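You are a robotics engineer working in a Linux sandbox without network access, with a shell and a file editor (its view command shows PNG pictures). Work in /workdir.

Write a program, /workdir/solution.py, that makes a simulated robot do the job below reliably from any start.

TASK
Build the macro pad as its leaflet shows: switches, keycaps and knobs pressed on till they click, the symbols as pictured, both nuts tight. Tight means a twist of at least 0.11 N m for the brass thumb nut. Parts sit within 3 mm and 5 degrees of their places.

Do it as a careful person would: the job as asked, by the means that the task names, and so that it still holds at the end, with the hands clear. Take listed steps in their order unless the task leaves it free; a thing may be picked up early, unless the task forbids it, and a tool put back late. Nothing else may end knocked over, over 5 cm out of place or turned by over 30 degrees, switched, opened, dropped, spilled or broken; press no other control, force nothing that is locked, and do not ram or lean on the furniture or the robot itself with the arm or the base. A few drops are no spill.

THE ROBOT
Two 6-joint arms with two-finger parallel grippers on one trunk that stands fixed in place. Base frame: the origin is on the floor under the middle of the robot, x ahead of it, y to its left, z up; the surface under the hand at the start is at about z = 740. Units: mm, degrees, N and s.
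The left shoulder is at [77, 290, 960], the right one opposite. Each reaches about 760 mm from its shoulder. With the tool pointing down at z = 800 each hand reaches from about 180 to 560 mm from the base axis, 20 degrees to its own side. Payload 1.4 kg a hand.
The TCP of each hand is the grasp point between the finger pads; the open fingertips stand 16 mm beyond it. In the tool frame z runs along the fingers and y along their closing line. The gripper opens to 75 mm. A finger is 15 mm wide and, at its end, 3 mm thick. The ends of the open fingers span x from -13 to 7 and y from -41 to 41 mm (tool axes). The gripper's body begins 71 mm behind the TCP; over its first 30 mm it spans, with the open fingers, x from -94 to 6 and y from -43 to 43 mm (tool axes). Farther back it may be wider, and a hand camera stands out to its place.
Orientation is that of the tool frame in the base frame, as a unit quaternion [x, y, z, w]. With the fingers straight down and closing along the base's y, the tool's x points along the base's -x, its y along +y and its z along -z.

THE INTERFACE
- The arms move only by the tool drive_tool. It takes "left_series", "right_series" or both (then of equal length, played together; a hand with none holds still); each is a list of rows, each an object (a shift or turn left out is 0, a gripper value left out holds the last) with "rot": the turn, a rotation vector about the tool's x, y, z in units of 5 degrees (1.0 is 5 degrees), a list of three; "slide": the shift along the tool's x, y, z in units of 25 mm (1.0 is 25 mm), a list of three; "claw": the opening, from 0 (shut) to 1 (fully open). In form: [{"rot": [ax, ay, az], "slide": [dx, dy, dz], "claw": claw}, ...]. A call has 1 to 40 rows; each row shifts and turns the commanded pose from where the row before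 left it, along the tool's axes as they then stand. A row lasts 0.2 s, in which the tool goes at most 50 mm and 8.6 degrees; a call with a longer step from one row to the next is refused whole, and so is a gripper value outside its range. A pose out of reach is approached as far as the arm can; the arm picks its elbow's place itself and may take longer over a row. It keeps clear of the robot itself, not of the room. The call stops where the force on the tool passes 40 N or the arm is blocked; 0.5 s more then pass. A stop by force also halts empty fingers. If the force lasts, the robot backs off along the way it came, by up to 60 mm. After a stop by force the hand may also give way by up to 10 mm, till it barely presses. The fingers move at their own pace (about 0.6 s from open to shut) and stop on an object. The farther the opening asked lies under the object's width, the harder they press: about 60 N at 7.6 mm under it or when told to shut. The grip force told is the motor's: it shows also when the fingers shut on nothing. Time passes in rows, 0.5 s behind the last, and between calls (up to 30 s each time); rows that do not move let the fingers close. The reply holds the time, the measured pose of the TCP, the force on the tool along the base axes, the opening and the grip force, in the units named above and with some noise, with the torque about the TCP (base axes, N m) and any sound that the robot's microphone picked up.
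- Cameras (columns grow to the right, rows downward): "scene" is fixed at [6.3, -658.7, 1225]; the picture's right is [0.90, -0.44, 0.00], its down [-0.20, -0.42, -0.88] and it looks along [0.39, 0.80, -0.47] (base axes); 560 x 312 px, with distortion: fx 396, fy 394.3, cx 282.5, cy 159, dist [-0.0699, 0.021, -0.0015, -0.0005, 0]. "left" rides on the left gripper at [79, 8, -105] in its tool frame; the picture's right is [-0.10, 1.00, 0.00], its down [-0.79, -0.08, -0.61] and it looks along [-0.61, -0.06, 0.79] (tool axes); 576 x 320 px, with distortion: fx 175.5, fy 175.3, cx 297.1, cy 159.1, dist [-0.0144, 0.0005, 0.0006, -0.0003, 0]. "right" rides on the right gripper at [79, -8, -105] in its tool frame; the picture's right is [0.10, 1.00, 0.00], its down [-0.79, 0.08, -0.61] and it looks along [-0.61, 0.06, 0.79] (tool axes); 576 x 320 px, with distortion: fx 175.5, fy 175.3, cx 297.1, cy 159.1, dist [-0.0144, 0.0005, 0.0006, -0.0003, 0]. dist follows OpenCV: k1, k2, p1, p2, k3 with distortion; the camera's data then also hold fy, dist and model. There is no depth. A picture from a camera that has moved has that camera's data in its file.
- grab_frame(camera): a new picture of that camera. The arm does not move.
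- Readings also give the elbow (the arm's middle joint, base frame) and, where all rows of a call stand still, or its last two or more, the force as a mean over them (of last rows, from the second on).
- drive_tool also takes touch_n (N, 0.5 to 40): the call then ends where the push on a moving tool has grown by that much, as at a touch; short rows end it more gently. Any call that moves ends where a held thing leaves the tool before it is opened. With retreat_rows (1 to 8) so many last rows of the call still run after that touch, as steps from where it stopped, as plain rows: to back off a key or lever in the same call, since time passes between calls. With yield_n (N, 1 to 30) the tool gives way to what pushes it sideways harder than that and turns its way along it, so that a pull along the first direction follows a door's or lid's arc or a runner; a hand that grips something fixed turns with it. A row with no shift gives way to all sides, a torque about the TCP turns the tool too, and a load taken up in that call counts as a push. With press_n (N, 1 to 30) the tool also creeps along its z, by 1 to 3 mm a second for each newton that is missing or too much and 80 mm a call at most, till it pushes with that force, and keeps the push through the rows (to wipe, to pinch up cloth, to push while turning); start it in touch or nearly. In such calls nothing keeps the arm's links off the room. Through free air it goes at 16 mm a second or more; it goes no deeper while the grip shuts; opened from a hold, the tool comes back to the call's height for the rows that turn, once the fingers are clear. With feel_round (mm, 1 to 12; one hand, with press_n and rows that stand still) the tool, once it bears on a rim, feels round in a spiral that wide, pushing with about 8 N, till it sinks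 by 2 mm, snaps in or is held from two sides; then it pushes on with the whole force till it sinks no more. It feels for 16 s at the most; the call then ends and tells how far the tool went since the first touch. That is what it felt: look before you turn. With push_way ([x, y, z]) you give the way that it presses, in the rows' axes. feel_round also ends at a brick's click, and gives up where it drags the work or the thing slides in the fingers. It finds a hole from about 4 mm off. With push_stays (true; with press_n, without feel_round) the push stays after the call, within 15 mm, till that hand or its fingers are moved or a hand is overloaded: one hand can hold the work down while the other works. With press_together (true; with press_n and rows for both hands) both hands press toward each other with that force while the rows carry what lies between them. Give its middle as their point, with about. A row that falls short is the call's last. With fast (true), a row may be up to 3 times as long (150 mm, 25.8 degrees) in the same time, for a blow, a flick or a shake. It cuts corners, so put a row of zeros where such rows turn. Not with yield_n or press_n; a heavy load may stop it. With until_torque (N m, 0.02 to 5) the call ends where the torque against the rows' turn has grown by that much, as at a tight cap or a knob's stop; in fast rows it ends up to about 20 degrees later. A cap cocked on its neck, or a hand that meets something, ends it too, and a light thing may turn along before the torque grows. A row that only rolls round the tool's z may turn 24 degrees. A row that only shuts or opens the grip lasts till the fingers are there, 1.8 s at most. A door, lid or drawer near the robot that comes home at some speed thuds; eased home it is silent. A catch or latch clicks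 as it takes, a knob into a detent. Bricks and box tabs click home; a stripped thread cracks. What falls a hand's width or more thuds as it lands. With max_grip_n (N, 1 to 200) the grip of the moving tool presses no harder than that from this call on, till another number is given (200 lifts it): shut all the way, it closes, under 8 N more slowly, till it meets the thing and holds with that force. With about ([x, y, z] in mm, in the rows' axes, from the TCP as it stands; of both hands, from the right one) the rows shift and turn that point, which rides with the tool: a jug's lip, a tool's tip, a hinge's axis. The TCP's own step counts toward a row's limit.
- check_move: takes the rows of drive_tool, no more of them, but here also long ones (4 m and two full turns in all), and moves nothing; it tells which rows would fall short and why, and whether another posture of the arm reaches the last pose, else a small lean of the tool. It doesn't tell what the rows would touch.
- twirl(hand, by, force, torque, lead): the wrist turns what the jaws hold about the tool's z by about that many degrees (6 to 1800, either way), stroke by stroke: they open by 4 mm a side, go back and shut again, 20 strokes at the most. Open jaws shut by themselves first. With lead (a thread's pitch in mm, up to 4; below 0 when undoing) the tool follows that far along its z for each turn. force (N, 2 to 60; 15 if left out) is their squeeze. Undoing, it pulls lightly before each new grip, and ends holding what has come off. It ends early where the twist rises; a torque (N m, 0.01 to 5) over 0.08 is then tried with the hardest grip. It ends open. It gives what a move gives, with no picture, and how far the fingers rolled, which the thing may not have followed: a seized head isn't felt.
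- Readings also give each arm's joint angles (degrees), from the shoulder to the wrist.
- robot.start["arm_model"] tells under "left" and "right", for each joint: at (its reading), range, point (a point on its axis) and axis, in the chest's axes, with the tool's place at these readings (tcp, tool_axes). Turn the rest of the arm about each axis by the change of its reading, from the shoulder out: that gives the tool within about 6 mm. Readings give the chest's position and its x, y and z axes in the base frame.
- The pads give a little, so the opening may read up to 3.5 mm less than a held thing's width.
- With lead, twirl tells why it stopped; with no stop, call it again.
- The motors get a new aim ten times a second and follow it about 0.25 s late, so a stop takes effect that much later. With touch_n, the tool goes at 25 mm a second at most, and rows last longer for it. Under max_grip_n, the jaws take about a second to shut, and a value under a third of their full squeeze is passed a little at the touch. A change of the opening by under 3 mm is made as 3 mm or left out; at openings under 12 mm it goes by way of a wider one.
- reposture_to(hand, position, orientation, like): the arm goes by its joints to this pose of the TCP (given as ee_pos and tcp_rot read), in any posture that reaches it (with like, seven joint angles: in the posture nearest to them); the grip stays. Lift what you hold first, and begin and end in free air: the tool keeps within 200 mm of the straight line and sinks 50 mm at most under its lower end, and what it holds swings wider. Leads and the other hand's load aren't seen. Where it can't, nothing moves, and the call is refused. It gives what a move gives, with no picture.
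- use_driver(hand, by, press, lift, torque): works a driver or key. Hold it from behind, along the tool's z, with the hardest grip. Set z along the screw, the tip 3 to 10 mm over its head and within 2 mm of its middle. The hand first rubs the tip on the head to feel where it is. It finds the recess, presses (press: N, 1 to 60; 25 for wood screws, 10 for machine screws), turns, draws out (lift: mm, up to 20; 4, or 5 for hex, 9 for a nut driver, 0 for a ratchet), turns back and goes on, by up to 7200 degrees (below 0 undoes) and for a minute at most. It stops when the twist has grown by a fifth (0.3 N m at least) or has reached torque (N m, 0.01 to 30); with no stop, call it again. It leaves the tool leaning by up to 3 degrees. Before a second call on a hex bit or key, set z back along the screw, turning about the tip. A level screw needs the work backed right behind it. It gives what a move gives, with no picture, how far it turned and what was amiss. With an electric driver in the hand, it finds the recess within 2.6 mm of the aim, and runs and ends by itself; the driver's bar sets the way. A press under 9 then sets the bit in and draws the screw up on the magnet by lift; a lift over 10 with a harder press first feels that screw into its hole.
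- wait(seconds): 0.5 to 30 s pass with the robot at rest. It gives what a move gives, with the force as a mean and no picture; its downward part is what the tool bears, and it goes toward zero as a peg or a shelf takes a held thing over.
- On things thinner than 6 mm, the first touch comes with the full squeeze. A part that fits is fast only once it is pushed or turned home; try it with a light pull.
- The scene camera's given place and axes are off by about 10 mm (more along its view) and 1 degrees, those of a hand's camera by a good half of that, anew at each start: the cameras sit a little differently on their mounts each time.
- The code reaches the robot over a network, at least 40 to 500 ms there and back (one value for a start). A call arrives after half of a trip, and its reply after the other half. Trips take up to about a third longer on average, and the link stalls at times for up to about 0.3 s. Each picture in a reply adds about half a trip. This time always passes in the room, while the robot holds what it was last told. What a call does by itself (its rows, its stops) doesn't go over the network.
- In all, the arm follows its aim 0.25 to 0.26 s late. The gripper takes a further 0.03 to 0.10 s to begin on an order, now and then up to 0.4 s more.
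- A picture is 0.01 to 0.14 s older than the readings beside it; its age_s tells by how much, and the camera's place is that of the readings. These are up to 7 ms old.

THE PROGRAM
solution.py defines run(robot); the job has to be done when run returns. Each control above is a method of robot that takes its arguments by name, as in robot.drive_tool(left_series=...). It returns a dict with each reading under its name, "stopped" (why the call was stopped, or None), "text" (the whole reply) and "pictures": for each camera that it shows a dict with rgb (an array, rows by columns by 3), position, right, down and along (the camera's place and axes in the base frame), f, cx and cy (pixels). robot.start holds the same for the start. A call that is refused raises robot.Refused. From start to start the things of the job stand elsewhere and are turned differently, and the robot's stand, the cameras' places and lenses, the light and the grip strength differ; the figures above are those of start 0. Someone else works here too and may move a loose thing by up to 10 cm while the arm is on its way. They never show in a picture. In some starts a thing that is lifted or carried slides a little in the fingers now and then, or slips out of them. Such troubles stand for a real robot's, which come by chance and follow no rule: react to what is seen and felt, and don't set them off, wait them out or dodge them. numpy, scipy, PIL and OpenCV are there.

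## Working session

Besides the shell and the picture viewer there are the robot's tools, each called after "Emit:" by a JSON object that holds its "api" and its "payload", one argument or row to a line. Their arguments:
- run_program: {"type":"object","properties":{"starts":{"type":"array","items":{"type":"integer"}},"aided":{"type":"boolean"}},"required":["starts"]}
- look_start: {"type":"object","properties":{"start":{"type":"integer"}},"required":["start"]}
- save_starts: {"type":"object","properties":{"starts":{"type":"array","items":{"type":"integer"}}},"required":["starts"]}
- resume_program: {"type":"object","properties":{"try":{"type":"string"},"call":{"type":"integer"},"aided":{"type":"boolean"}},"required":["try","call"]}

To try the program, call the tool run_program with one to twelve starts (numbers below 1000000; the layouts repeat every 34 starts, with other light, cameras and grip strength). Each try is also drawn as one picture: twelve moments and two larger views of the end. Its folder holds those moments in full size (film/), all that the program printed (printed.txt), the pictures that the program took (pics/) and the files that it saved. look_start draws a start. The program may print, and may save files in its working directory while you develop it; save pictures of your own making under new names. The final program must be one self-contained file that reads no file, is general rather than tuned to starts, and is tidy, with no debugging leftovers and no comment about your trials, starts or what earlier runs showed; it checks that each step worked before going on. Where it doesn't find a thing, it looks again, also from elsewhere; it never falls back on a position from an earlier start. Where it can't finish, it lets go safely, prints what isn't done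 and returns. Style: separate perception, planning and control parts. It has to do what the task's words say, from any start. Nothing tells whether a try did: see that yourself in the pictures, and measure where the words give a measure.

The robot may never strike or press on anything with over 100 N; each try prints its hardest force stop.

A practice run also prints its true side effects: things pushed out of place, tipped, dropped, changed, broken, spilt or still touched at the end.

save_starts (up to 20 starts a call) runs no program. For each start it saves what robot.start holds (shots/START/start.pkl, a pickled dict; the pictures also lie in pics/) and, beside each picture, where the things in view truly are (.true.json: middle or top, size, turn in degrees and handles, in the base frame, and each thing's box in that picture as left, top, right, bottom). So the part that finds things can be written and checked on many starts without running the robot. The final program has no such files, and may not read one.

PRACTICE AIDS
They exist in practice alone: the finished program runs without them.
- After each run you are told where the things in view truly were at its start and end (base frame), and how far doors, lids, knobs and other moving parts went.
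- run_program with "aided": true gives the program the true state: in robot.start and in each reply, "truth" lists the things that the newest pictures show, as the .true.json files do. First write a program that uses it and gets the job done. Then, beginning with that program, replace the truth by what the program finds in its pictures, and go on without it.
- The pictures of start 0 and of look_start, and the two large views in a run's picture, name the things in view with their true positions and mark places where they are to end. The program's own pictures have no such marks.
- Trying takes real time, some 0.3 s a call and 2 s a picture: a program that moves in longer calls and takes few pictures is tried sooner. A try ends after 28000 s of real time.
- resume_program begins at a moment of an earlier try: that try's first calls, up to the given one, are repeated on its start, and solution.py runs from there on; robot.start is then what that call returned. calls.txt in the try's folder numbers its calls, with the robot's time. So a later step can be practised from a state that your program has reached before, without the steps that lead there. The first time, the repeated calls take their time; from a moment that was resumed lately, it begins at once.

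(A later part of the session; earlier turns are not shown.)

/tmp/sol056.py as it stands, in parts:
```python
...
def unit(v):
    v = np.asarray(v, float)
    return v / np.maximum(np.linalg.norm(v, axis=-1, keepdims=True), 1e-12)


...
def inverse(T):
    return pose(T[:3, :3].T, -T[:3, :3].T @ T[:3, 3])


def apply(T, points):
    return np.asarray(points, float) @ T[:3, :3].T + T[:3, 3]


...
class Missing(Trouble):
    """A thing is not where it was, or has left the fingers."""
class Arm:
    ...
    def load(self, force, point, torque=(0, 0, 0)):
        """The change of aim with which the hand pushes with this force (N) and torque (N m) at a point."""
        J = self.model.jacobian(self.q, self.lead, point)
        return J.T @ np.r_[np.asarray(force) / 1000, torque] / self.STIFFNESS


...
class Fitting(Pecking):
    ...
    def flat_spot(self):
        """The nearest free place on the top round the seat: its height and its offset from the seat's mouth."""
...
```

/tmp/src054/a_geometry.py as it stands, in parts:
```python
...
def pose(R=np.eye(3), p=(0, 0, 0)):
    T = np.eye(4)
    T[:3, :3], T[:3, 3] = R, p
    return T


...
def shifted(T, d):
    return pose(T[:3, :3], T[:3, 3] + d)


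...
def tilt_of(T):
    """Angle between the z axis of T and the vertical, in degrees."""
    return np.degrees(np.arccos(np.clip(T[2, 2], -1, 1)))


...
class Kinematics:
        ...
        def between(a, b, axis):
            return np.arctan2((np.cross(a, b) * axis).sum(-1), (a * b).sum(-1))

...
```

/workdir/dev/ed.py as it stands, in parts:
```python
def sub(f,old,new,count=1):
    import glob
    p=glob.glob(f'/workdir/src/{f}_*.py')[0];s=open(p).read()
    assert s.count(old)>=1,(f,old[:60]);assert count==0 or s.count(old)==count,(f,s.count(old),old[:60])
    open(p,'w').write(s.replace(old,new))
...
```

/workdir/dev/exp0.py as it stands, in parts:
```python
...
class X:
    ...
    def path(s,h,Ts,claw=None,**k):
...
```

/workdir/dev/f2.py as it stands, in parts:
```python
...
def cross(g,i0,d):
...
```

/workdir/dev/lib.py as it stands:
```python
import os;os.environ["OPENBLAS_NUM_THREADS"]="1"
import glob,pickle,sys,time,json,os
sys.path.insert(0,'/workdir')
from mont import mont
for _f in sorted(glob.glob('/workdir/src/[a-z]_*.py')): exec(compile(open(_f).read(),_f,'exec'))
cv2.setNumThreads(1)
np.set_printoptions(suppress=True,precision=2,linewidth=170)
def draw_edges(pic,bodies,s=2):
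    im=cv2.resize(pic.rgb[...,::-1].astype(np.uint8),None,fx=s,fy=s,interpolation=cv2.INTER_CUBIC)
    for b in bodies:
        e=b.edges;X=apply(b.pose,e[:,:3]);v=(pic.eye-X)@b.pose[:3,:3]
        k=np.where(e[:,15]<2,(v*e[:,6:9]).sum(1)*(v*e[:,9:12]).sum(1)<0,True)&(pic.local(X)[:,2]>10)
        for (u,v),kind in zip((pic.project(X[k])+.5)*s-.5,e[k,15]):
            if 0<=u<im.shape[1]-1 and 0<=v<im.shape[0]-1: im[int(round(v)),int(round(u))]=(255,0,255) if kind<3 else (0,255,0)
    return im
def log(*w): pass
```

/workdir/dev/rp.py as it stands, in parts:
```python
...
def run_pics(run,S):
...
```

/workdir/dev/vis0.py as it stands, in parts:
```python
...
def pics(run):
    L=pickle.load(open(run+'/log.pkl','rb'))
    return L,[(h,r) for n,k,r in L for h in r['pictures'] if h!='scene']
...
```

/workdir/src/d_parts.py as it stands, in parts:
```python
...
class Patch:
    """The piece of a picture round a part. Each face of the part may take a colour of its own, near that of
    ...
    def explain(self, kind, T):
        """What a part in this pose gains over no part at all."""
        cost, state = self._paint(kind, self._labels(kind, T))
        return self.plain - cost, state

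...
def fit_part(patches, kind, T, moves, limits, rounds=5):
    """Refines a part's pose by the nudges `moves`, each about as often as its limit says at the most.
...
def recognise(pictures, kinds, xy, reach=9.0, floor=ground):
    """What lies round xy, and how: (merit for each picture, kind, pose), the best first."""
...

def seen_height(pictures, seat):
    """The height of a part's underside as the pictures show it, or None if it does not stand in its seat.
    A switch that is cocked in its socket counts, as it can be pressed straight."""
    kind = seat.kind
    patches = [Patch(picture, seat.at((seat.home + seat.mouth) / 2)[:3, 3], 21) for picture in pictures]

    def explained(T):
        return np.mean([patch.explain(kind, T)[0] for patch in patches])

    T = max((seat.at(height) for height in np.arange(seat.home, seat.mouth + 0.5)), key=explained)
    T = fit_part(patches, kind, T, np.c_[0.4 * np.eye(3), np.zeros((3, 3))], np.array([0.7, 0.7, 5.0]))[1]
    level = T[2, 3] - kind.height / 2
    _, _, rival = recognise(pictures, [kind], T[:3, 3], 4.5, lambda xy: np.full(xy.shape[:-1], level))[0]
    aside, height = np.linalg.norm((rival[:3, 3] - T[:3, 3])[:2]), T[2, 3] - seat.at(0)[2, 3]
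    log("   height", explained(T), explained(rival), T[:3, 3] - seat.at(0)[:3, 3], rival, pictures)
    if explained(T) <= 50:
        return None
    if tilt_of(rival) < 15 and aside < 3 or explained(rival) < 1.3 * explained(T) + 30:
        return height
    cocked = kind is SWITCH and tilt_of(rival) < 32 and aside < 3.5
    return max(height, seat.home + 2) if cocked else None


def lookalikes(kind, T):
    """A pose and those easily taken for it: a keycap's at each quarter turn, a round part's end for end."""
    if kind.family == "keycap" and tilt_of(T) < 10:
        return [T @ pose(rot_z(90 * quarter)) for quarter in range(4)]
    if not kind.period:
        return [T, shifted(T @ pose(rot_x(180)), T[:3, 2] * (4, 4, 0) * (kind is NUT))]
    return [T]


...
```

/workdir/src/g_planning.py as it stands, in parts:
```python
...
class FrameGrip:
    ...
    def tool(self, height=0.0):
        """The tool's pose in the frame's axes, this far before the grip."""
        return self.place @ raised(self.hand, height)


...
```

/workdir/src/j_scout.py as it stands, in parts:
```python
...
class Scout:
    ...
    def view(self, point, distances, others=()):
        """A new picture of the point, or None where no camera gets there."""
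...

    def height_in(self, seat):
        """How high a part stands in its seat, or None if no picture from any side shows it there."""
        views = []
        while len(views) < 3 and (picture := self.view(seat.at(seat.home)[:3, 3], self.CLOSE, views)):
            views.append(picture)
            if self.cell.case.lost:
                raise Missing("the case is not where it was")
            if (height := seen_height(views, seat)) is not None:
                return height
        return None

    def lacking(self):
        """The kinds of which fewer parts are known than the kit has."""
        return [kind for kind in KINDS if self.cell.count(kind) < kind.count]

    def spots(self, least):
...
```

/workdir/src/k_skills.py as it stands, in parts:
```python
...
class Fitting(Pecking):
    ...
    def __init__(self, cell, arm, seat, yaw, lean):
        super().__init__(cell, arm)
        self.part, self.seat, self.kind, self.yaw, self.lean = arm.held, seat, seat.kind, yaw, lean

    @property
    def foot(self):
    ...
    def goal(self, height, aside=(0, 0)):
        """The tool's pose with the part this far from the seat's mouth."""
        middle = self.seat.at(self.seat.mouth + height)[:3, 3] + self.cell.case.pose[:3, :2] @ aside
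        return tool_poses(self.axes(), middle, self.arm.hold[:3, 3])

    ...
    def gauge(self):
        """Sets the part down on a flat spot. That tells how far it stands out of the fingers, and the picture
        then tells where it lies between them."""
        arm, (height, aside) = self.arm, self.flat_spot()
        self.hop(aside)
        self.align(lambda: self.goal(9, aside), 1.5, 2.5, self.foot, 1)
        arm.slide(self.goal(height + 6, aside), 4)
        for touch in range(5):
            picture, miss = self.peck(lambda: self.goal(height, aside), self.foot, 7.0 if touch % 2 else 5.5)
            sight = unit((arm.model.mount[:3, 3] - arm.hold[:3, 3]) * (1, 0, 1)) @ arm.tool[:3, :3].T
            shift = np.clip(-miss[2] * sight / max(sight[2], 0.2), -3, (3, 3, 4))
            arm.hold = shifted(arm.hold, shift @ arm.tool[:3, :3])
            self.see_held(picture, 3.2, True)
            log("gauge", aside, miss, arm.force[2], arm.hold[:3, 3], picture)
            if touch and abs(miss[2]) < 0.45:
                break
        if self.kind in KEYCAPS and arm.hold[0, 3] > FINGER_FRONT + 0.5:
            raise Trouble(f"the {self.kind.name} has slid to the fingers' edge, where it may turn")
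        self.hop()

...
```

```bash
cd /workdir/dev; export OMP_NUM_THREADS=1 OPENBLAS_NUM_THREADS=1; python rp.py 56 324 t30 1143 1145 1152 1154 1156 1161 1165 1189 1206 1209 1217 1227; cp ../v/a.png ../v/b.png; python rp.py 56 324 15,85,33,30 1231-1252
```

```text
(no output)
```

View /workdir/v/b.png

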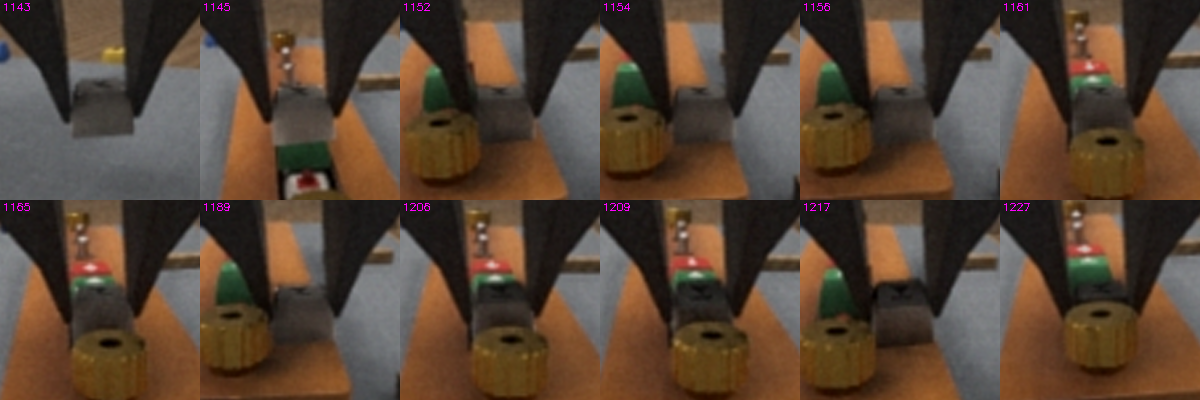

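View /workdir/v/a.png

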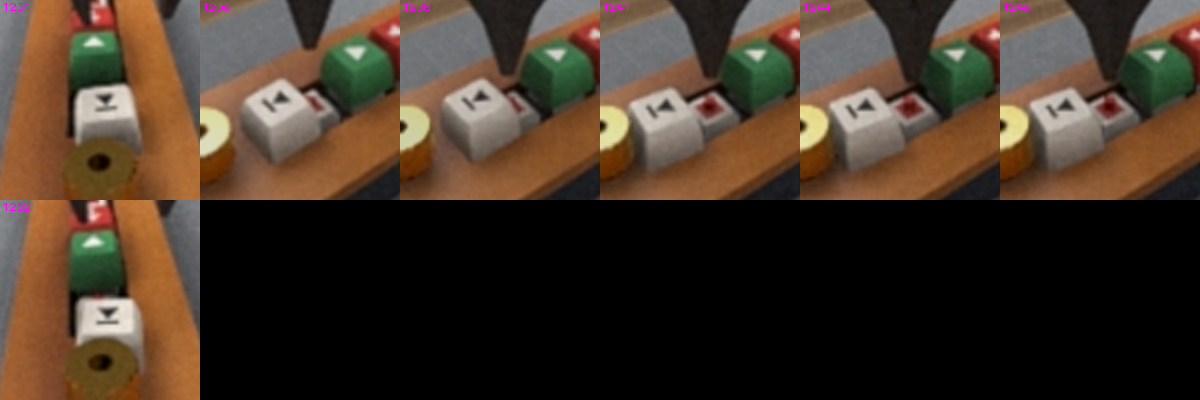

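```bash
cd /workdir/dev; export OMP_NUM_THREADS=1 OPENBLAS_NUM_THREADS=1; cat > q2.py <<'E'
from rp import *
M=run_pics(56,324)
for n in sorted(M):
    if 1140<n<1230:
        m=M[n];tool=m['pose']@inverse(m['mount'])
        t=[t for t in m['truth'] if 'white' in t['name']]
        if t and m['hold'] is not None:
            print(n,np.round(m['hold'][:3,3],1),'true',np.round(apply(inverse(tool),t[0]['p']),1),t[0]['p'],t[0]['tilt'],'est',np.round((tool@m['hold'])[:3,3],1),'eye',np.round(m['pose'][:3,3]),m['located'])
E
python q2.py; grep -n "def best_view" -A42 ../src/g_planning.py; grep -n "class Seat" -A60 ../src/g_planning.py ../src/b_models.py | cut -d- -f3- | head -90
```

```text
1143 [ 3.4  0.  13.1] true [ 3.1 -0.7 13.5] [ -72. -150.   27.] 0 est [ -71.7 -149.2   27.1] eye [-136.  -34.   73.] True
1145 [ 3.4 -0.2 13.1] true [ 4.3 -0.3 14.9] [17. 83. 52.] 2 est [17.1 83.4 53.9] eye [ 26. 215. 100.] True
1149 [ 5.1 -0.1 14.2] true [ 4.6 -0.7 15.7] [-4. 92. 42.] 2 est [-3.4 93.3 42.9] eye [  6. 224.  90.] True
1152 [ 5.1 -0.1 14.2] true [ 4.3 -0.3 15.9] [-1. 91. 32.] 1 est [-0.8 92.7 32.9] eye [  8. 224.  80.] True
1154 [ 3.1 -0.4 16.9] true [ 4.2 -0.8 15.3] [-5. 94. 33.] 4 est [-4.6 92.2 32.5] eye [  8. 226.  80.] True
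1156 [ 1.9 -0.2 18.4] true [ 3.6 -0.2 15.5] [-3. 96. 33.] 2 est [-3.1 92.9 31.7] eye [  8. 229.  80.] True
1161 [ 2.3 -0.2 17.8] true [ 4.4 -0.1 15. ] [15. 88. 37.] 2 est [14.9 84.7 36.1] eye [ 25. 220.  85.] True
1163 [ 2.3 -0.2 17.8] true [ 3.9  0.1 14.9] [15. 86. 37.] 3 est [14.7 83.  35.8] eye [ 24. 218.  84.] True
1165 [ 2.3 -0.2 17.8] true [ 4.3 -0.7 14.7] [15. 86. 37.] 2 est [15.5 82.6 35.7] eye [ 25. 218.  84.] True
1167 [ 2.3 -0.2 17.8] true [ 4.3 -0.5 14.6] [16. 86. 37.] 2 est [16.3 82.5 35.7] eye [ 25. 218.  84.] True
1169 [ 2.3 -0.2 17.8] true [ 4.2 -0.3 14.8] [14. 86. 37.] 3 est [14.  82.7 35.8] eye [ 25. 218.  84.] True
1171 [ 2.3 -0.2 17.8] true [ 3.9 -0.5 15. ] [15. 84. 37.] 3 est [15.2 81.1 35.7] eye [ 26. 216.  84.] True
1173 [ 2.3 -0.2 17.8] true [ 3.8 -0.4 15.1] [15. 85. 37.] 3 est [15.1 82.2 35.7] eye [ 26. 218.  84.] True
1175 [ 2.3 -0.2 17.8] true [ 4.1  0.  14.8] [15. 84. 37.] 3 est [14.7 80.7 35.7] eye [ 24. 216.  84.] True
1177 [ 2.3 -0.2 17.8] true [ 3.5 -0.4 15.2] [16. 84. 37.] 3 est [16.1 81.5 35.7] eye [ 27. 217.  84.] True
1179 [ 2.3 -0.2 17.8] true [ 3.5 -0.2 15.3] [14. 85. 37.] 3 est [14.  82.5 35.8] eye [ 25. 218.  84.] True
1184 [ 2.3 -0.2 17.8] true [ 4.2  0.1 14.7] [-4. 97. 44.] 3 est [-4.3 93.7 42.8] eye [  6. 229.  91.] True
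1187 [ 2.3 -0.2 17.8] true [ 4.2 -0.7 14.9] [-1. 99. 33.] 3 est [-0.5 95.7 31.9] eye [  9. 231.  80.] True
1189 [ 3.3 -0.3 16.9] true [ 3.7  0.2 15.3] [-3. 95. 33.] 3 est [-3.6 93.7 32.1] eye [  8. 228.  80.] True
1194 [ 3.2 -0.4 17.1] true [ 3.9 -0.6 15.6] [12. 84. 37.] 5 est [12.  82.5 36.2] eye [ 26. 216.  85.] True
1196 [ 3.2 -0.4 17.1] true [ 4.  -0.6 14.8] [18. 84. 37.] 4 est [18.1 81.9 35.6] eye [ 30. 216.  84.] True
1198 [ 3.2 -0.4 17.1] true [ 3.7  0.  15. ] [15. 85. 37.] 5 est [14.4 83.3 35.7] eye [ 26. 218.  83.] True
1200 [ 3.2 -0.4 17.1] true [ 4.2  0.  15.6] [18. 84. 36.] 5 est [17.5 82.3 35.4] eye [ 30. 217.  83.] True
1202 [ 3.2 -0.4 17.1] true [ 4.  -0.5 14.7] [15. 85. 37.] 5 est [14.9 82.9 35.6] eye [ 28. 217.  83.] True
1204 [ 3.2 -0.4 17.1] true [ 4.1 -0.6 15.2] [13. 80. 37.] 5 est [13.1 78.2 36. ] eye [ 26. 212.  84.] True
1206 [ 3.2 -0.4 17.1] true [ 4.6 -0.8 14.5] [15. 86. 36.] 11 est [15.3 83.3 34.7] eye [ 28. 217.  83.] True
1209 [ 3.2 -0.4 17.1] true [ 4.4  0.1 14.4] [16. 86. 35.] 19 est [15.4 83.4 33.6] eye [ 28. 217.  82.] True
1214 [-0.4 -0.5 20. ] true [ 4.2 -0.4 14.2] [-5. 88. 48.] 18 est [-5.2 80.8 46.3] eye [  8. 220.  94.] True
1217 [-0.4 -0.5 20. ] true [ 4.5 -0.4 14.2] [-2. 89. 35.] 18 est [-2.2 81.6 33.5] eye [ 10. 221.  81.] True
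1219 [-1.8 -0.5 23. ] true [ 4.2 -0.1 14.5] [-5. 91. 35.] 18 est [-5.7 81.  32. ] eye [  9. 223.  82.] True
1224 [-2.3 -0.2 23.4] true [ 4.3 -0.2 14.7] [15. 95. 35.] 18 est [15.  84.4 32.1] eye [ 25. 227.  82.] True
1227 [-2.3 -0.2 23.4] true [ 3.1 -0.2 14.3] [14. 93. 33.] 3 est [13.9 83.3 29. ] eye [ 24. 225.  81.] True
351:def best_view(arms, solids, point, distances, others, whim):
352-    """The arm and the tool's pose for a picture of the point, from another side than these pictures."""
353-    ways = []
354-    for arm, (rank, far), (sight, extra) in product(arms, enumerate(distances), SIGHTS):
355-        tools = tool_poses(DOWN[:, 2:].reshape(-1, 3, 3), point, arm.model.mount[:3, 3] + far * sight)
356-        rays = tools[:, :3, :3] @ sight
357-        cost = reach_cost(arm, tools, 0) + 2 * arm.crowding(tools) + whim(len(tools))
358-        cost += extra + 2 * rank + 3 * arm.parked + ((np.degrees(np.arccos(-rays[:, 2])) - 35) / 14) ** 2
359-        cost += tools[:, :2, 0] @ (np.clip(point[:2], -BOARD + 60, BOARD - 60) - point[:2]) / 60
360-        for other in others:
361-            cost += 8 * np.exp(-((rays - unit(point - other.eye)) ** 2).sum(1) / 0.5 ** 2)
362-        cost += 10 * behind(point - 3 * UP, point - far * rays, [solid[:2] for solid in solids])
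363-        cost[(tools[:, 2] @ (FINGER_FRONT, 0, FINGER_TIP, 1)) < point[2] + 17.5] = np.inf
364-        ways += [(value, arm, tool) for value, tool in zip(cost, tools) if np.isfinite(value)]
365-    for _, arm, tool in sorted(ways, key=lambda way: way[0]):
366-        if arm.leaflet.room(tool) > 20 and clearance(tool[None], LOOK_OPENING, solids)[0] > 7:
367-            return arm, tool
368-    return None, None
369-
370-
371-def best_grasp(arms, solids, places, yaws, openings, offset, whim):
372-    """The cheapest way to have a point of the hand at each of these poses in turn: (cost, arm, yaw, lean)."""
373-    leans = LEANS[3:8]
374-    axes = np.array([[tool_down(yaw, lean) for lean in leans] for yaw in yaws])
375-    tools = np.array([T @ tool_poses(axes, np.zeros(3), offset) for T in places])
376-    room = np.min([clearance(tools[0].reshape(-1, 4, 4), opening, solids) for opening in openings], axis=0)
377-    costs = np.array([reach_cost(arm, tools, 15, 23).sum(0) for arm in arms])
378-    costs += room_cost(room).reshape(axes.shape[:2]) + lean_cost(leans) + whim(costs.shape)
379-    arm, yaw, lean = np.unravel_index(costs.argmin(), costs.shape)
380-    return costs.min(), arms[arm], yaws[yaw], leans[lean]
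381-
382-
383-class FrameGrip:
384-    """One way to take the wooden frame: across its whole width, or by the bar on one `side` of its window.
385-    Where it lies on something, the fingers have to stay `higher`. Where it lies aslant, they may stay `plumb`."""
386-    PAD = np.array([1.5, 0.0, 9.0])
387-
388-    def __init__(self, cell, side, along, higher, plumb, whim):
389-        frame, self.whole = cell.frame.pose, not side
390-        self.width = 2 * PLATE[0] if self.whole else PLATE[0] - WINDOW[0]
391-        self.point, self.opening = np.array([side * (PLATE[0] + WINDOW[0]) / 2, along, 0]), self.width + 10
392-        axes = frame[:3, :3].T @ rot_z(yaw_of(frame)) if plumb else np.eye(3)
393-        self.place = pose(axes, self.point + FRAME_HEIGHT / 2 * UP) @ pose(p=higher * UP)
../src/g_planning.py:82:class Seat:
    """A place on the case. The part's underside is at the height `mouth` as it enters and has found its way
    once it is `sunk` lower. The `forces` press it down to `home`; a nut is screwed down instead."""
    SIZES = {"switch": (0.0, 1.1, -6.0, (15,)), "keycap": (9.8, 1.0, 7.0, (14, 22)),
             "nut": (STUD_HEIGHT, 1.7, FRAME_HEIGHT, ()), "knob": (SHAFT_HEIGHT, 0.9, 6.5, (12, 20, 28))}
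    YAW = -90.0

    def __init__(self, case, kind, y):
        self.case, self.kind, self.y = case, kind, y
        self.mouth, self.sunk, self.home, self.forces = self.SIZES[kind.family]

    def at(self, height):
        return self.case.pose @ pose(rot_z(self.YAW), (0, self.y, height + self.kind.height / 2))

    def aside(self, part):
        return np.linalg.norm((part.pose[:3, 3] - self.at(0)[:3, 3])[:2])

    def bears(self, part):
        return part.upright and self.aside(part) < 3.5

    def blocked_by(self, part):
        return self.aside(part) < (self.kind.width + part.kind.width) / 2 + 1


def distance(points, solid):
    """How far points lie outside a box whose upright edges are rounded."""
    T, half, radius = solid
    out = np.abs((points - T[:3, 3]) @ T[:3, :3]) - half
    for a, b, rounding in ((0, 1, radius), (0, 2, 0)):
        u, v = out[..., a] + rounding, out[..., b] + rounding
        out[..., a] = np.hypot(np.maximum(u, 0), np.maximum(v, 0)) + np.minimum(np.maximum(u, v), 0) - rounding
    return out[..., 0]


def clearance(tools, opening, solids, care=1.0):
    """The spare room between the hand and the table or these solids, for each of a stack of tool poses."""
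    local, room = hand_points(opening)
    room = care * room
    points = local @ tools[:, :3, :3].transpose(0, 2, 1) + tools[:, None, :3, 3]
    least = (points[..., 2] - TABLE_Z - room).min(1)
    tops = np.array([T[:3, 3] + np.abs(T[2, :3]) @ half * UP for T, half, _ in solids]).reshape(-1, 3)
    for piece in (PALM, CAMERA):
        gaps = distance((tops - tools[:, None, :3, 3]) @ tools[:, :3, :3], (*box(np.eye(4), *piece), 0))
        least = np.minimum(least, gaps.min(1, initial=99) - 2 - room.max())
    for solid in solids:
        T, half, _ = solid
        near = np.linalg.norm(points[..., :2] - T[:2, 3], axis=-1) < np.linalg.norm(half) + 15
        near &= points[..., 2] < T[2, 3] + np.abs(T[2, :3]) @ half + 15
        gaps = np.full(near.shape, 15.0)
        gaps[near] = distance(points[near], solid)
        least = np.minimum(least, (gaps - room).min(1))
    return least


def room_cost(room):
    return np.where(room > -0.5, np.maximum(2.5 - room, 0) ** 2, np.inf)


def reach_cost(arm, tools, hover=HOVER, ease=16.0):
    """A stretched arm is unsteady: the cost grows as the joints' margin falls under `ease`."""
    above = tools.copy()
```

```bash
cd /workdir; grep -n "class Planner" -A150 src/g_planning.py | cut -d- -f2-; grep -n "def reach_cost" -B12 -A14 src/g_planning.py | cut -d- -f2-; grep -n "LEANS\|^YAWS" src/*.py
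```

```text
212:class Planner:
    """Chooses the next pick of a part, and either its seat or a free spot on the mat to take it to.
    After failures, `whim` adds chance to the costs, so that other ways get their turn."""
    SHIFTS = [((0, 0, 0), 0.0), ((0, 0, 1.4), 0.7), ((-2.5, 0, 0.5), 2.0), ((2.5, 0, 0.5), 2.0),
              ((2.5, 0, 3.5), 9.0)]
    GAPS = [(5.0, 0.0), (3.0, 1.5), (1.8, 4.0)]

    def __init__(self, arms, solids, part, seat, whim):
        self.arms, self.solids, self.part, self.kind, self.seat = arms, solids, part, part.kind, seat
        self.whim = whim
        self.grips = list(self._grips(1.0, YAWS)) or list(self._grips(0.3, np.arange(-180, 180, 5.0)))
        self.entries = [self._entry_costs(arm) for arm in arms]

    def _grips(self, care, yaws):
        R, middle = self.part.pose[:3, :3], self.part.pose[:3, 3]
        true_yaws = square_yaws(self.kind, R)
        others = [yaw for yaw in yaws if np.abs(wrap(true_yaws - yaw)).min(initial=90) > 10]
        if abs(R[2, 2]) < 0.97:
            others += list(wrap(true_yaws + 90))
        for i, yaw in enumerate(np.r_[true_yaws, others]):
            square = i < len(true_yaws)
            skew = abs(wrap(true_yaws - yaw, 90)).min(initial=20)
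            leans = LEANS if square else LEANS[2:]
            width = np.ptp(self.kind.points @ (R.T @ tool_down(yaw)[:, 1]))
            axes = np.array([tool_down(yaw, lean) for lean in leans])
            offsets = pad_point(leans * (R[2, 2] > 0.97 or not square))[:, None] + [shift for shift, _ in self.SHIFTS]
            shallow = np.where(leans, 2.0, 1.2) * (self.kind is SWITCH and self.part.upright)
            tools = tool_poses(axes[:, None], middle + np.outer(shallow, UP)[:, None], offsets)
            flat = tools.reshape(-1, 4, 4)
            reach = [reach_cost(arm, tools) for arm in self.arms]
            if not np.isfinite(reach).any():
                continue
            shut = clearance(flat, width, self.solids, care)
            costs = np.array([room_cost(np.minimum(clearance(flat, width + 2 * gap, self.solids, care), shut)) + extra
                              for gap, extra in self.GAPS]).reshape(len(self.GAPS), *tools.shape[:2])
            costs += np.array([extra for _, extra in self.SHIFTS]) + skew / 6
            for arm, arm_cost in zip(self.arms, reach):
                for j, lean in enumerate(leans):
                    total = costs[:, j] + arm_cost[j]
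                    gap, shift = np.unravel_index(total.argmin(), total.shape)
                    if np.isfinite(total.min()):
                        yield Grip(arm, self.part, tools[j, shift], yaw, lean, width + 2 * self.GAPS[gap][0], square,
                                   total.min() + self.whim())

    def _entry_costs(self, arm):
        """The cost of fitting the part, for each yaw (from the case's) and lean of the tool."""
        entry = self.seat.at(self.seat.mouth)
        tools = tool_poses(self.seat.case.pose[:3, :3] @ DOWN, entry[:3, 3], pad_point(LEANS))
        cost = reach_cost(arm, tools, 12, 23) + lean_cost(LEANS)
        possible = np.isfinite(cost)
        tools[..., 2, 3] -= 3
        room = clearance(tools[possible], self.kind.width + 2, self.solids)
        cost[possible] += np.where(room > -2.5, np.maximum(2 - room, 0), np.inf)
        return cost + self.whim(cost.shape)

    def _fits(self, spin):
        """The yaws, as indices, at which a tool that is turned by `spin` from the part can fit it."""
        if not self.kind.period:
            return np.arange(len(YAWS))
        return np.flatnonzero(np.abs(wrap(YAWS - spin - self.seat.YAW, self.kind.period)) < 7.6)

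    def _entry(self, arm, R, yaw, lean):
        """The least cost, and the yaw for it, of fitting an upright part of orientation R from this grip."""
        fits = self._fits(yaw - yaw_of(R))
        costs = self.entries[self.arms.index(arm)][fits, np.searchsorted(LEANS, lean)]
        return costs.min(), YAWS[fits[costs.argmin()]]

    def direct(self):
        """The best way straight to the seat: (cost, grip, yaw of the tool there)."""
        ways = [(np.inf, None, None)]
        for grip in self.grips if self.part.upright else []:
            if grip.square:
                cost, yaw = self._entry(grip.arm, self.part.pose, grip.yaw, grip.lean)
                ways.append((grip.cost + cost, grip, yaw))
        return min(ways, key=lambda way: way[0])

    def _landing(self, R):
        """The tilt in which a part let go in this orientation comes to rest, and the risk that it does not."""
        tilt = tilt_of(R)
        rest = min(self.kind.rests, key=lambda rest: abs(rest - tilt) - 6 * (rest == 0))
        return rest, ((rest - tilt) / 11) ** 2 + 8 * (abs(rest - tilt) > 33)

    def _next_grips(self, R):
        """For a part at rest in orientation R: (arm's index, yaw, lean's index, cost of what is then left)."""
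        tilt = tilt_of(R)
        for yaw in square_yaws(self.kind, R):
            for j, lean in enumerate(LEANS):
                for i, arm in enumerate(self.arms):
                    if tilt < 1:
                        left = self._entry(arm, R, yaw, lean)[0]
                    else:
                        turned = [tool_down(0, end) @ tool_down(yaw, lean).T @ R for end in LEANS[[0, -1]]]
                        left = min(REGRASP_COST * (1.5 + 1.5 * np.ceil(rest / 110) + 3 * (rest > tilt - 20)) + risk
                                   for rest, risk in map(self._landing, turned))
                    if np.isfinite(left):
                        yield i, yaw, j, left

    def staged(self):
        """The best way to a spot on the mat that brings the part nearer to its seat: (cost, grip, tool's pose)."""
        spots, cramped = free_spots(self.solids)
        tools = tool_poses(DOWN, spots[:, None, None], pad_point(0))
        reach = np.array([reach_cost(arm, tools, ease=24) for arm in self.arms])
        prospects, ways = {}, []
        for grip in self.grips:
            for j, lean in enumerate(LEANS):
                R = tool_down(0, lean) @ grip.hold[:3, :3]
                rest, risk = self._landing(R)
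                if lean != grip.lean and (self.part.upright or not grip.square):
                    continue
                if tilt_of(R) % 180 > 0.1:
                    R = turn(unit(np.cross(UP, R[:, 2])), np.radians(rest - tilt_of(R))) @ R
                yaws = np.r_[square_yaws(self.kind, R)[:1], yaw_of(R) * bool(self.kind.period)]
                key = rest, *np.rint(wrap(yaws) / 15), *np.rint(R[:, 2])
                if key not in prospects:
                    prospects[key] = np.full(reach.shape[1:3], np.inf)
                    for i, yaw, k, left in self._next_grips(R):
                        costs = np.roll(reach[i, :, :, k], -round(yaw / 15), axis=1) + left
                        prospects[key] = np.minimum(prospects[key], costs)
                costs = reach[self.arms.index(grip.arm), :, :, j] + prospects[key]
                costs = costs + cramped[:, None] + np.linalg.norm(spots - self.part.pose[:3, 3], axis=1)[:, None] / 300
                costs += grip.cost + risk + REGRASP_COST + abs(lean) / 40
                for best in np.argsort(costs, axis=None)[:6 + 400 // len(self.grips)]:
                    spot, yaw = np.unravel_index(best, costs.shape)
                    ways.append((costs[spot, yaw], grip, spots[spot], DOWN[yaw, j]))
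        best = np.inf, None, None
        for cost, grip, spot, axes in sorted(ways, key=lambda way: way[0]):
            if cost >= best[0]:
                break
            tool = resting(self.kind, axes @ grip.hold[:3, :3], spot) @ inverse(grip.hold)
            tool[2, 3] += max(0, 1.2 - apply(tool, hand_points(0)[0])[:, 2].min())
            cost += room_cost(clearance(tool[None], grip.opening, self.solids[1:]) - 1)[0]
            best = min(best, (cost, grip, tool), key=lambda way: way[0])
        return best


SIGHTS = [(rot_y(-23) @ UP, 0.0), (rot_y(-6) @ UP, 3.0)]   # lines from the camera clear of the fingers; their cost
LOOK_OPENING = 20.0


def best_view(arms, solids, point, distances, others, whim):
    """The arm and the tool's pose for a picture of the point, from another side than these pictures."""
    ways = []
    for arm, (rank, far), (sight, extra) in product(arms, enumerate(distances), SIGHTS):
        tools = tool_poses(DOWN[:, 2:].reshape(-1, 3, 3), point, arm.model.mount[:3, 3] + far * sight)
        rays = tools[:, :3, :3] @ sight
        cost = reach_cost(arm, tools, 0) + 2 * arm.crowding(tools) + whim(len(tools))
        cost += extra + 2 * rank + 3 * arm.parked + ((np.degrees(np.arccos(-rays[:, 2])) - 35) / 14) ** 2
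        cost += tools[:, :2, 0] @ (np.clip(point[:2], -BOARD + 60, BOARD - 60) - point[:2]) / 60
        for other in others:
            cost += 8 * np.exp(-((rays - unit(point - other.eye)) ** 2).sum(1) / 0.5 ** 2)
        cost += 10 * behind(point - 3 * UP, point - far * rays, [solid[:2] for solid in solids])
        near = np.linalg.norm(points[..., :2] - T[:2, 3], axis=-1) < np.linalg.norm(half) + 15
        near &= points[..., 2] < T[2, 3] + np.abs(T[2, :3]) @ half + 15
        gaps = np.full(near.shape, 15.0)
        gaps[near] = distance(points[near], solid)
        least = np.minimum(least, (gaps - room).min(1))
    return least


def room_cost(room):
    return np.where(room > -0.5, np.maximum(2.5 - room, 0) ** 2, np.inf)


140:def reach_cost(arm, tools, hover=HOVER, ease=16.0):
    """A stretched arm is unsteady: the cost grows as the joints' margin falls under `ease`."""
    above = tools.copy()
    above[..., 2, 3] += hover
    margin = np.minimum(arm.margin(tools), arm.margin(above) + 3)
    cost = np.where(margin > 1, (np.maximum(ease - margin, 0) / 5) ** 2, np.inf)
    return cost + arm.crowding(tools) + arm.wariness(tools)


def lean_cost(leans):
    """The more the hand leans, the flatter the camera looks at the work."""
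    return np.where(leans > 0, leans / 14 + (np.maximum(leans - 28, 0) / 8) ** 2, -leans / 9)


def tool_poses(R, middles, offset):
src/g_planning.py:6:YAWS = np.arange(-180, 180, 15.0)
src/g_planning.py:7:LEANS = np.array([-35, -25, -12, 0, 10, 20, 30, 38, 45.0])
src/g_planning.py:8:DOWN = np.array([[tool_down(yaw, lean) for lean in LEANS] for yaw in YAWS])
src/g_planning.py:234:            leans = LEANS if square else LEANS[2:]
src/g_planning.py:259:        tools = tool_poses(self.seat.case.pose[:3, :3] @ DOWN, entry[:3, 3], pad_point(LEANS))
src/g_planning.py:260:        cost = reach_cost(arm, tools, 12, 23) + lean_cost(LEANS)
src/g_planning.py:276:        costs = self.entries[self.arms.index(arm)][fits, np.searchsorted(LEANS, lean)]
src/g_planning.py:298:            for j, lean in enumerate(LEANS):
src/g_planning.py:303:                        turned = [tool_down(0, end) @ tool_down(yaw, lean).T @ R for end in LEANS[[0, -1]]]
src/g_planning.py:316:            for j, lean in enumerate(LEANS):
src/g_planning.py:373:    leans = LEANS[3:8]
src/g_planning.py:424:    for lean in LEANS[3:7]:
```

```bash
cd /workdir/dev; export OMP_NUM_THREADS=1 OPENBLAS_NUM_THREADS=1; cat > q3.py <<'E'
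from rp import *
import re
rows=[]
for d in sorted(glob.glob('/workdir/runs/0[45][0-9]_start*')):
    run=int(os.path.basename(d)[:3])
    if run<44 or not os.path.exists(d+'/pics.pk'): continue
    M={}
    with open(d+'/pics.pk','rb') as f:
        while 1:
            try: m=pickle.load(f);M[m['n']]=m
            except Exception: break
    ev=[];name=None
    for l in open(d+'/log.txt'):
        w=l.split()
        if len(w)<3 or not w[0].isdigit(): continue
        if w[1]=='plan' and w[2]=='fit': ev.append(dict(name=w[3] if w[4]!='keycap' else 'cap',key={'switch':'switch','nut':'nut','knob':'knob'}.get(w[3],w[3]),g=[],p=[],n=int(w[0]),ok=True))
        elif ev and w[1]=='gauge' and not ev[-1]['p']: ev[-1]['g'].append(int(w[0]))
        elif ev and w[1]=='gauge': ev[-1]['ok']=False
        elif ev and w[1]=='peck' and ev[-1]['g'] and ev[-1]['ok']: ev[-1]['p'].append(int(w[0]))
        elif ev and w[1] in('DONE','TROUBLE','pressed'): ev[-1]['ok']=False
    for e in ev:
        if not e['g'] or not e['p'] or e['g'][0] not in M or e['p'][0] not in M: continue
        h0,h1=M[e['g'][0]]['hold'],M[e['p'][0]]['hold']
        if h0 is None or h1 is None: continue
        T=[]
        for n in e['g'][1:]+e['p'][:3]:
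            m=M.get(n)
            if m is None: continue
            tool=m['pose']@inverse(m['mount']);c=(tool@h1)[:3,3]
            t=[t for t in m['truth'] if e['key'] in t['name'] and np.linalg.norm(t['p']-c)<10]
            if t: T.append(apply(inverse(tool),t[0]['p']))
        if len(T)<2: continue
        m=M[e['g'][0]];tool=m['pose']@inverse(m['mount'])
        s=unit((m['mount'][:3,3]-h0[:3,3])*(1,0,1));sz=(tool[:3,:3]@s)[2]
        lev=unit(np.cross([0,1,0],tool[2,:3]));lev*=np.sign(lev@s)
        tr=np.mean(T,0)
        rows.append((run,d[-3:],e['n'],e['name'],sz,(h1[:3,3]-h0[:3,3])@lev,(tr-h0[:3,3])@lev,len(e['p']),(tr-h1[:3,3])@tool[2,:3]))
pickle.dump(rows,open('/tmp/g.pk','wb'))
for name in ('switch','nut','cap','knob'):
  for lo,hi in ((0,.39),(.39,.52),(.52,.68),(.68,1)):
    R=np.array([r[4:] for r in rows if r[3]==name and lo<=r[4]<hi])
    if len(R)<4: continue
    x,y=R[:,1],R[:,2];A=np.c_[x,np.ones(len(x))];k=np.linalg.lstsq(A,y,rcond=None)[0]
    print(name,lo,hi,len(R),'gauge mean %.2f sd %.2f'%(x.mean(),x.std()),'K %.2f b %.2f'%tuple(k),'rms K=0,.3,.5,.7,1:',np.round([np.sqrt(np.mean((y-K*x)**2)) for K in(0,.3,.5,.7,1)],2),'mean err %.2f'%np.mean(y-x),'pecks %.1f'%R[:,3].mean(),'dz %.2f'%R[:,4].mean())
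E
time python q3.py
```

```text
switch 0 0.39 16 gauge mean -1.58 sd 0.95 K 0.58 b 0.15 rms K=0,.3,.5,.7,1: [1.07 0.65 0.52 0.63 1.04] mean err 0.82 pecks 5.6 dz 0.63
switch 0.39 0.52 38 gauge mean -1.16 sd 1.03 K 0.91 b 0.37 rms K=0,.3,.5,.7,1: [1.33 0.97 0.78 0.69 0.8 ] mean err 0.47 pecks 3.6 dz 0.57
switch 0.52 0.68 40 gauge mean -0.46 sd 0.70 K 0.86 b 0.06 rms K=0,.3,.5,.7,1: [0.79 0.58 0.47 0.39 0.4 ] mean err 0.12 pecks 2.9 dz 0.45
switch 0.68 1 218 gauge mean 0.14 sd 0.48 K 0.88 b 0.04 rms K=0,.3,.5,.7,1: [0.59 0.48 0.43 0.39 0.38] mean err 0.02 pecks 2.2 dz 0.45
nut 0 0.39 7 gauge mean -2.14 sd 1.07 K 0.96 b 0.57 rms K=0,.3,.5,.7,1: [1.87 1.19 0.79 0.53 0.79] mean err 0.65 pecks 2.0 dz 0.23
nut 0.39 0.52 17 gauge mean -0.51 sd 1.10 K 1.09 b 0.07 rms K=0,.3,.5,.7,1: [1.33 0.98 0.75 0.54 0.31] mean err 0.02 pecks 1.9 dz 0.27
nut 0.52 0.68 17 gauge mean -0.16 sd 0.63 K 0.68 b -0.15 rms K=0,.3,.5,.7,1: [0.59 0.45 0.38 0.35 0.39] mean err -0.10 pecks 3.0 dz 0.26
nut 0.68 1 91 gauge mean -0.59 sd 1.51 K 0.18 b -0.23 rms K=0,.3,.5,.7,1: [0.83 0.74 0.85 1.05 1.44] mean err 0.25 pecks 1.9 dz 0.96
cap 0 0.39 19 gauge mean -1.63 sd 1.58 K 0.47 b 0.02 rms K=0,.3,.5,.7,1: [1.22 0.72 0.63 0.83 1.38] mean err 0.89 pecks 3.1 dz 0.38
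cap 0.39 0.52 40 gauge mean -0.69 sd 1.04 K 0.60 b 0.31 rms K=0,.3,.5,.7,1: [0.91 0.74 0.72 0.77 0.98] mean err 0.59 pecks 2.2 dz 0.25
cap 0.52 0.68 60 gauge mean -0.43 sd 0.87 K 0.79 b 0.24 rms K=0,.3,.5,.7,1: [0.82 0.61 0.52 0.49 0.58] mean err 0.33 pecks 1.6 dz 0.21
cap 0.68 1 176 gauge mean 0.33 sd 0.74 K 0.86 b 0.27 rms K=0,.3,.5,.7,1: [0.98 0.79 0.68 0.6  0.55] mean err 0.23 pecks 1.7 dz 0.32
knob 0.39 0.52 5 gauge mean -0.42 sd 1.21 K 1.17 b 0.53 rms K=0,.3,.5,.7,1: [1.44 1.09 0.88 0.71 0.56] mean err 0.46 pecks 3.2 dz 0.23
knob 0.52 0.68 25 gauge mean -0.54 sd 0.78 K 0.96 b 0.45 rms K=0,.3,.5,.7,1: [0.88 0.7  0.62 0.59 0.66] mean err 0.47 pecks 1.8 dz 0.34
knob 0.68 1 83 gauge mean -0.07 sd 0.35 K 0.67 b -0.03 rms K=0,.3,.5,.7,1: [0.39 0.34 0.31 0.3  0.32] mean err -0.01 pecks 2.0 dz 0.20
real	0m3.625s
user	0m3.351s
sys	0m0.158s
```

```bash
cd /workdir/dev; export OMP_NUM_THREADS=1 OPENBLAS_NUM_THREADS=1; cp -r ../src /tmp/src056; grep -h " seen " ../runs/05[0-6]_start*/log.txt | grep -v "nut" | cut -c1-90 | head -40; cat > e_.py <<'E'
from ed import *
sub('k','''        self.part, self.seat, self.kind, self.yaw, self.lean = arm.held, seat, seat.kind, yaw, lean
''','''        self.part, self.seat, self.kind, self.yaw, self.lean = arm.held, seat, seat.kind, yaw, lean
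        self.bias = 0.0                   # how much higher than it is the part seems to be
''')
sub('k','''        middle = self.seat.at(self.seat.mouth + height)[:3, 3] + self.cell.case.pose[:3, :2] @ aside
''','''        middle = self.seat.at(self.seat.mouth + height + self.bias)[:3, 3] + self.cell.case.pose[:3, :2] @ aside
''')
sub('k','''        then tells where it lies between them."""
        arm, (height, aside) = self.arm, self.flat_spot()
''','''        then tells where it lies between them. The flatter the camera looks, the less of that is believed."""
        arm, (height, aside) = self.arm, self.flat_spot()
        before, self.bias = arm.hold[:3, 3], 0.0
''')
sub('k','''                break
        if self.kind in KEYCAPS and''','''                break
        local = sight @ arm.tool[:3, :3]
        doubt = np.clip(np.interp(sight[2], (0.33, 0.72), (0.5, 0)) * (before - arm.hold[:3, 3]) @ local, -2, 2)
        arm.hold, self.bias = shifted(arm.hold, doubt * local), doubt * sight[2]
        log("   doubt", sight[2], doubt, arm.hold[:3, 3])
        if self.kind in KEYCAPS and''')
between('j','    def height_in(self, seat):','    def lacking(self):','''    def height_in(self, seat):
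        """How high a part stands in its seat, or None unless most pictures show it there. From one side, a part
        behind its seat may seem to be in it; one picture does only for a nut, which is then tried by turning."""
        views, heights = [], []
        while len(views) - len(heights) < 2 and (picture := self.view(seat.at(seat.home)[:3, 3], self.CLOSE, views)):
            views.append(picture)
            if self.cell.case.lost:
                raise Missing("the case is not where it was")
            if (height := seen_height(picture, seat)) is not None:
                heights.append(height)
            if len(heights) == 2 or seat.kind is NUT and len(heights) == len(views):
                break
        return np.mean(heights) if 2 * len(heights) > len(views) else None

''')
between('d','def seen_height(pictures, seat):','def lookalikes(kind, T):','''def seen_height(picture, seat):
    """The height of a part's underside as the picture shows it, or None if it does not stand in its seat.
    A switch that is cocked in its socket counts, as it can be pressed straight."""
    kind, patch = seat.kind, Patch(picture, seat.at((seat.home + seat.mouth) / 2)[:3, 3], 21)

    def explained(T):
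        return patch.explain(kind, T)[0]

    T = max((seat.at(height) for height in np.arange(seat.home, seat.mouth + 0.5)), key=explained)
    T = fit_part([patch], kind, T, np.c_[0.4 * np.eye(3), np.zeros((3, 3))], np.array([0.7, 0.7, 5.0]))[1]
    level = T[2, 3] - kind.height / 2
    _, _, rival = recognise([picture], [kind], T[:3, 3], 4.5, lambda xy: np.full(xy.shape[:-1], level))[0]
    aside, height = np.linalg.norm((rival[:3, 3] - T[:3, 3])[:2]), T[2, 3] - seat.at(0)[2, 3]
    log("   height", explained(T), explained(rival), T[:3, 3] - seat.at(0)[:3, 3], rival, picture)
    if explained(T) <= 50 or height < seat.home - 1.8:
        return None
    if tilt_of(rival) < 15 and aside < 3 or explained(rival) < 1.3 * explained(T) + 30:
        return height
    cocked = kind is SWITCH and tilt_of(rival) < 32 and aside < 3.5
    return max(height, seat.home + 2) if cocked else None


''')
E
cat ed.py; python e_.py; grep -n "def shifted" -A6 ../src/a_geometry.py; grep -n "def height_in" -A22 ../src/j_scout.py; grep -n "def lookalikes" ../src/d_parts.py; cat hs2.py
```

```text
275 seen -3.83 <sw [54 43 23] y1 t0> case[54.8 -0.0]-0.0
233 seen -3.92 <sw [55 82 23] y180 t0> case[55.3 0.7]0.1
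280 seen -3.62 <sw [55 63 23] y0 t0> case[55.2 0.7]0.1
402 seen -4.43 <sw [55 25 23] y180 t0> case[55.0 -0.0]0.0
465 seen -3.34 <sw [55 6 23] y0 t0> case[54.9 0.3]0.2
243 seen -4.11 <sw [25 65 23] y-1 t0> case[24.5 2.8]-1.3
303 seen -3.94 <sw [25 45 23] y89 t0> case[24.4 2.3]-1.3
422 seen -4.37 <sw [24 7 23] y-1 t0> case[24.0 1.8]-1.4
213 seen -4.02 <sw [31 81 23] y1 t0> case[32.3 -0.4]0.6
351 seen -4.20 <sw [31 24 23] y-89 t0> case[31.9 -0.4]0.6
550 seen None <-> case[32.0 0.0]0.6
641 seen None <sw [31 82 22] y1 t0> case[31.7 -0.2]0.5
1096 seen None <-> case[31.9 0.1]0.6
1605 seen None <sw [31 82 22] y1 t0> case[32.3 0.1]0.9
214 seen -3.39 <sw [29 82 23] y-179 t0> case[28.7 0.7]-0.2
260 seen -3.48 <sw [28 63 23] y90 t0> case[28.4 0.6]-0.2
326 seen -4.09 <sw [28 43 23] y179 t0> case[28.1 0.0]-0.2
454 seen -3.66 <sw [28 5 23] y179 t0> case[27.9 -0.2]-0.2
283 seen -3.51 <sw [19 66 23] y179 t0> case[18.3 4.5]-1.2
358 seen None <sw [20 47 25] y-2 t24> case[18.0 4.1]-1.5
371 seen None <sw [20 47 25] y-2 t24> case[18.2 4.0]-1.4
384 seen None <sw [20 47 25] y-2 t24> case[18.3 3.9]-1.3
504 seen -4.28 <sw [19 29 23] y-91 t0> case[18.3 4.0]-1.2
757 seen -4.41 <sw [18 9 23] y-1 t0> case[18.3 3.8]-1.3
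161 seen -4.94 <sw [55 82 23] y180 t0> case[55.2 0.8]-0.0
213 seen -3.97 <sw [55 63 23] y-91 t0> case[55.0 0.4]-0.0
254 seen -4.35 <sw [55 44 23] y-179 t0> case[54.9 0.1]0.1
410 seen -4.84 <sw [55 5 23] y90 t0> case[55.0 -0.1]0.2
228 seen -4.39 <sw [20 83 23] y180 t0> case[20.8 1.7]-0.0
281 seen -3.14 <sw [20 64 23] y-90 t0> case[20.7 1.5]-0.0
344 seen -3.74 <sw [21 45 23] y89 t0> case[20.6 1.4]0.1
442 seen -3.29 <sw [20 26 23] y89 t0> case[20.6 1.2]0.0
579 seen -4.30 <sw [20 6 23] y179 t0> case[20.4 1.1]-0.1
227 seen -3.69 <sw [25 80 23] y-1 t0> case[24.3 -1.5]-0.6
287 seen -3.40 <sw [24 61 23] y-1 t0> case[24.2 -1.7]-0.5
341 seen -3.94 <sw [24 42 23] y90 t0> case[23.9 -1.7]-0.5
438 seen -4.49 <sw [23 4 23] y-90 t0> case[23.6 -2.1]-0.3
193 seen -4.25 <sw [55 82 23] y90 t0> case[55.0 0.8]-0.1
356 seen -5.18 <sw [55 6 23] y90 t0> case[54.8 -0.1]0.1
390 seen -5.19 <sw [19 25 23] y89 t0> case[18.6 -0.6]-0.9
def sub(f,old,new,count=1):
    import glob
    p=glob.glob(f'/workdir/src/{f}_*.py')[0];s=open(p).read()
    assert s.count(old)>=1,(f,old[:60]);assert count==0 or s.count(old)==count,(f,s.count(old),old[:60])
    open(p,'w').write(s.replace(old,new))
def between(f,a,b,new):
    import glob
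    p=glob.glob(f'/workdir/src/{f}_*.py')[0];s=open(p).read();assert s.count(a)==1,(s.count(a),a)
    i=s.index(a);j=s.index(b,i+1) if b else len(s);open(p,'w').write(s[:i]+new+s[j:])
76:def shifted(T, d):
77-    return pose(T[:3, :3], T[:3, 3] + d)
78-
79-
80-def raised(T, height):
81-    return shifted(T, height * UP)
82-
119:    def height_in(self, seat):
120-        """How high a part stands in its seat, or None unless most pictures show it there. From one side, a part
121-        behind its seat may seem to be in it; one picture does only for a nut, which is then tried by turning."""
122-        views, heights = [], []
123-        while len(views) - len(heights) < 2 and (picture := self.view(seat.at(seat.home)[:3, 3], self.CLOSE, views)):
124-            views.append(picture)
125-            if self.cell.case.lost:
126-                raise Missing("the case is not where it was")
127-            if (height := seen_height(picture, seat)) is not None:
128-                heights.append(height)
129-            if len(heights) == 2 or seat.kind is NUT and len(heights) == len(views):
130-                break
131-        return np.mean(heights) if 2 * len(heights) > len(views) else None
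132-
133-    def lacking(self):
134-        """The kinds of which fewer parts are known than the kit has."""
135-        return [kind for kind in KINDS if self.cell.count(kind) < kind.count]
136-
137-    def spots(self, least):
138-        """The places that stand out in the pictures at hand and are neither explained nor inspected."""
139-        cell, view = self.cell, TopView(ground)
140-        known = [(T, half + 1.5) for T, half in cell.fixtures()[1:] + [part.solid()[:2] for part in cell.parts]]
141-        for picture in self.pictures:
285:def lookalikes(kind, T):
from hs import *
import re
def nums(s): return np.array(list(map(float,re.findall(r'-?\d+\.?\d*',s))))
rows=[]
for run,S in [a.split(':') for a in sys.argv[1:]]:
    M=run_pics(run,S);L=open(f'/workdir/runs/{int(run):03d}_start{S}/log.txt').read().splitlines()
    for i,l in enumerate(L):
        if ' plan fit ' in l:
            kind=l.split('plan fit ')[1].split(' [')[0];lean=int(re.search(r' l(-?\d+)',l).group(1));hand=l.split('(')[1][0]
            J=[]
            for x in L[i+1:]:
                if ' plan ' in x or 'TROUBLE' in x or 'DONE' in x: break
                J.append(x)
            c=[x for x in J if ' closed ' in x];g=[int(x.split()[0]) for x in J if ' gauge ' in x];p=[int(x.split()[0]) for x in J if ' peck ' in x]
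            if not c or not p: continue
            n0=int(c[0].split()[0]);B=re.findall(r'\[([^\]]*)\]',c[0]);after,wanted=nums(B[2]),nums(B[3]);miss=nums(B[0])
            def tr(ns):
                v=[];t=0
                for n in ns:
                    tool,T,x=held_truth(M[n])
                    if x: v.append((x['p']-tool[:3,3])@tool[:3,:3]);t=x['tilt']
                return (np.mean(v,0) if v else np.full(3,np.nan)),t
            ns=[n for n in M if n0<n<=p[0] and M[n]['hold'] is not None]
            true,tilt=tr(ns[1:]);a=np.radians(lean);h=np.array([np.cos(a),0,-np.sin(a)]);v=np.array([np.sin(a),0,np.cos(a)])
            pre=M[g[0]]['hold'][:3,3];post=M[p[0]]['hold'][:3,3]
            f=lambda d:'%4.1f %4.1f'%(d@h,d@v)
            rows.append((lean,f'{S:>2} {n0:4d} {kind[:6]:6} {hand} l{lean:2d} tilt{tilt} | read move {f(after-wanted)} | true-wanted {f(true-wanted)} | pre err {f(pre-true)} | post err {f(post-true)} y {-true[1]:4.1f}| pecks {len(p)}'))
for r in sorted(rows): print(r[1])
```

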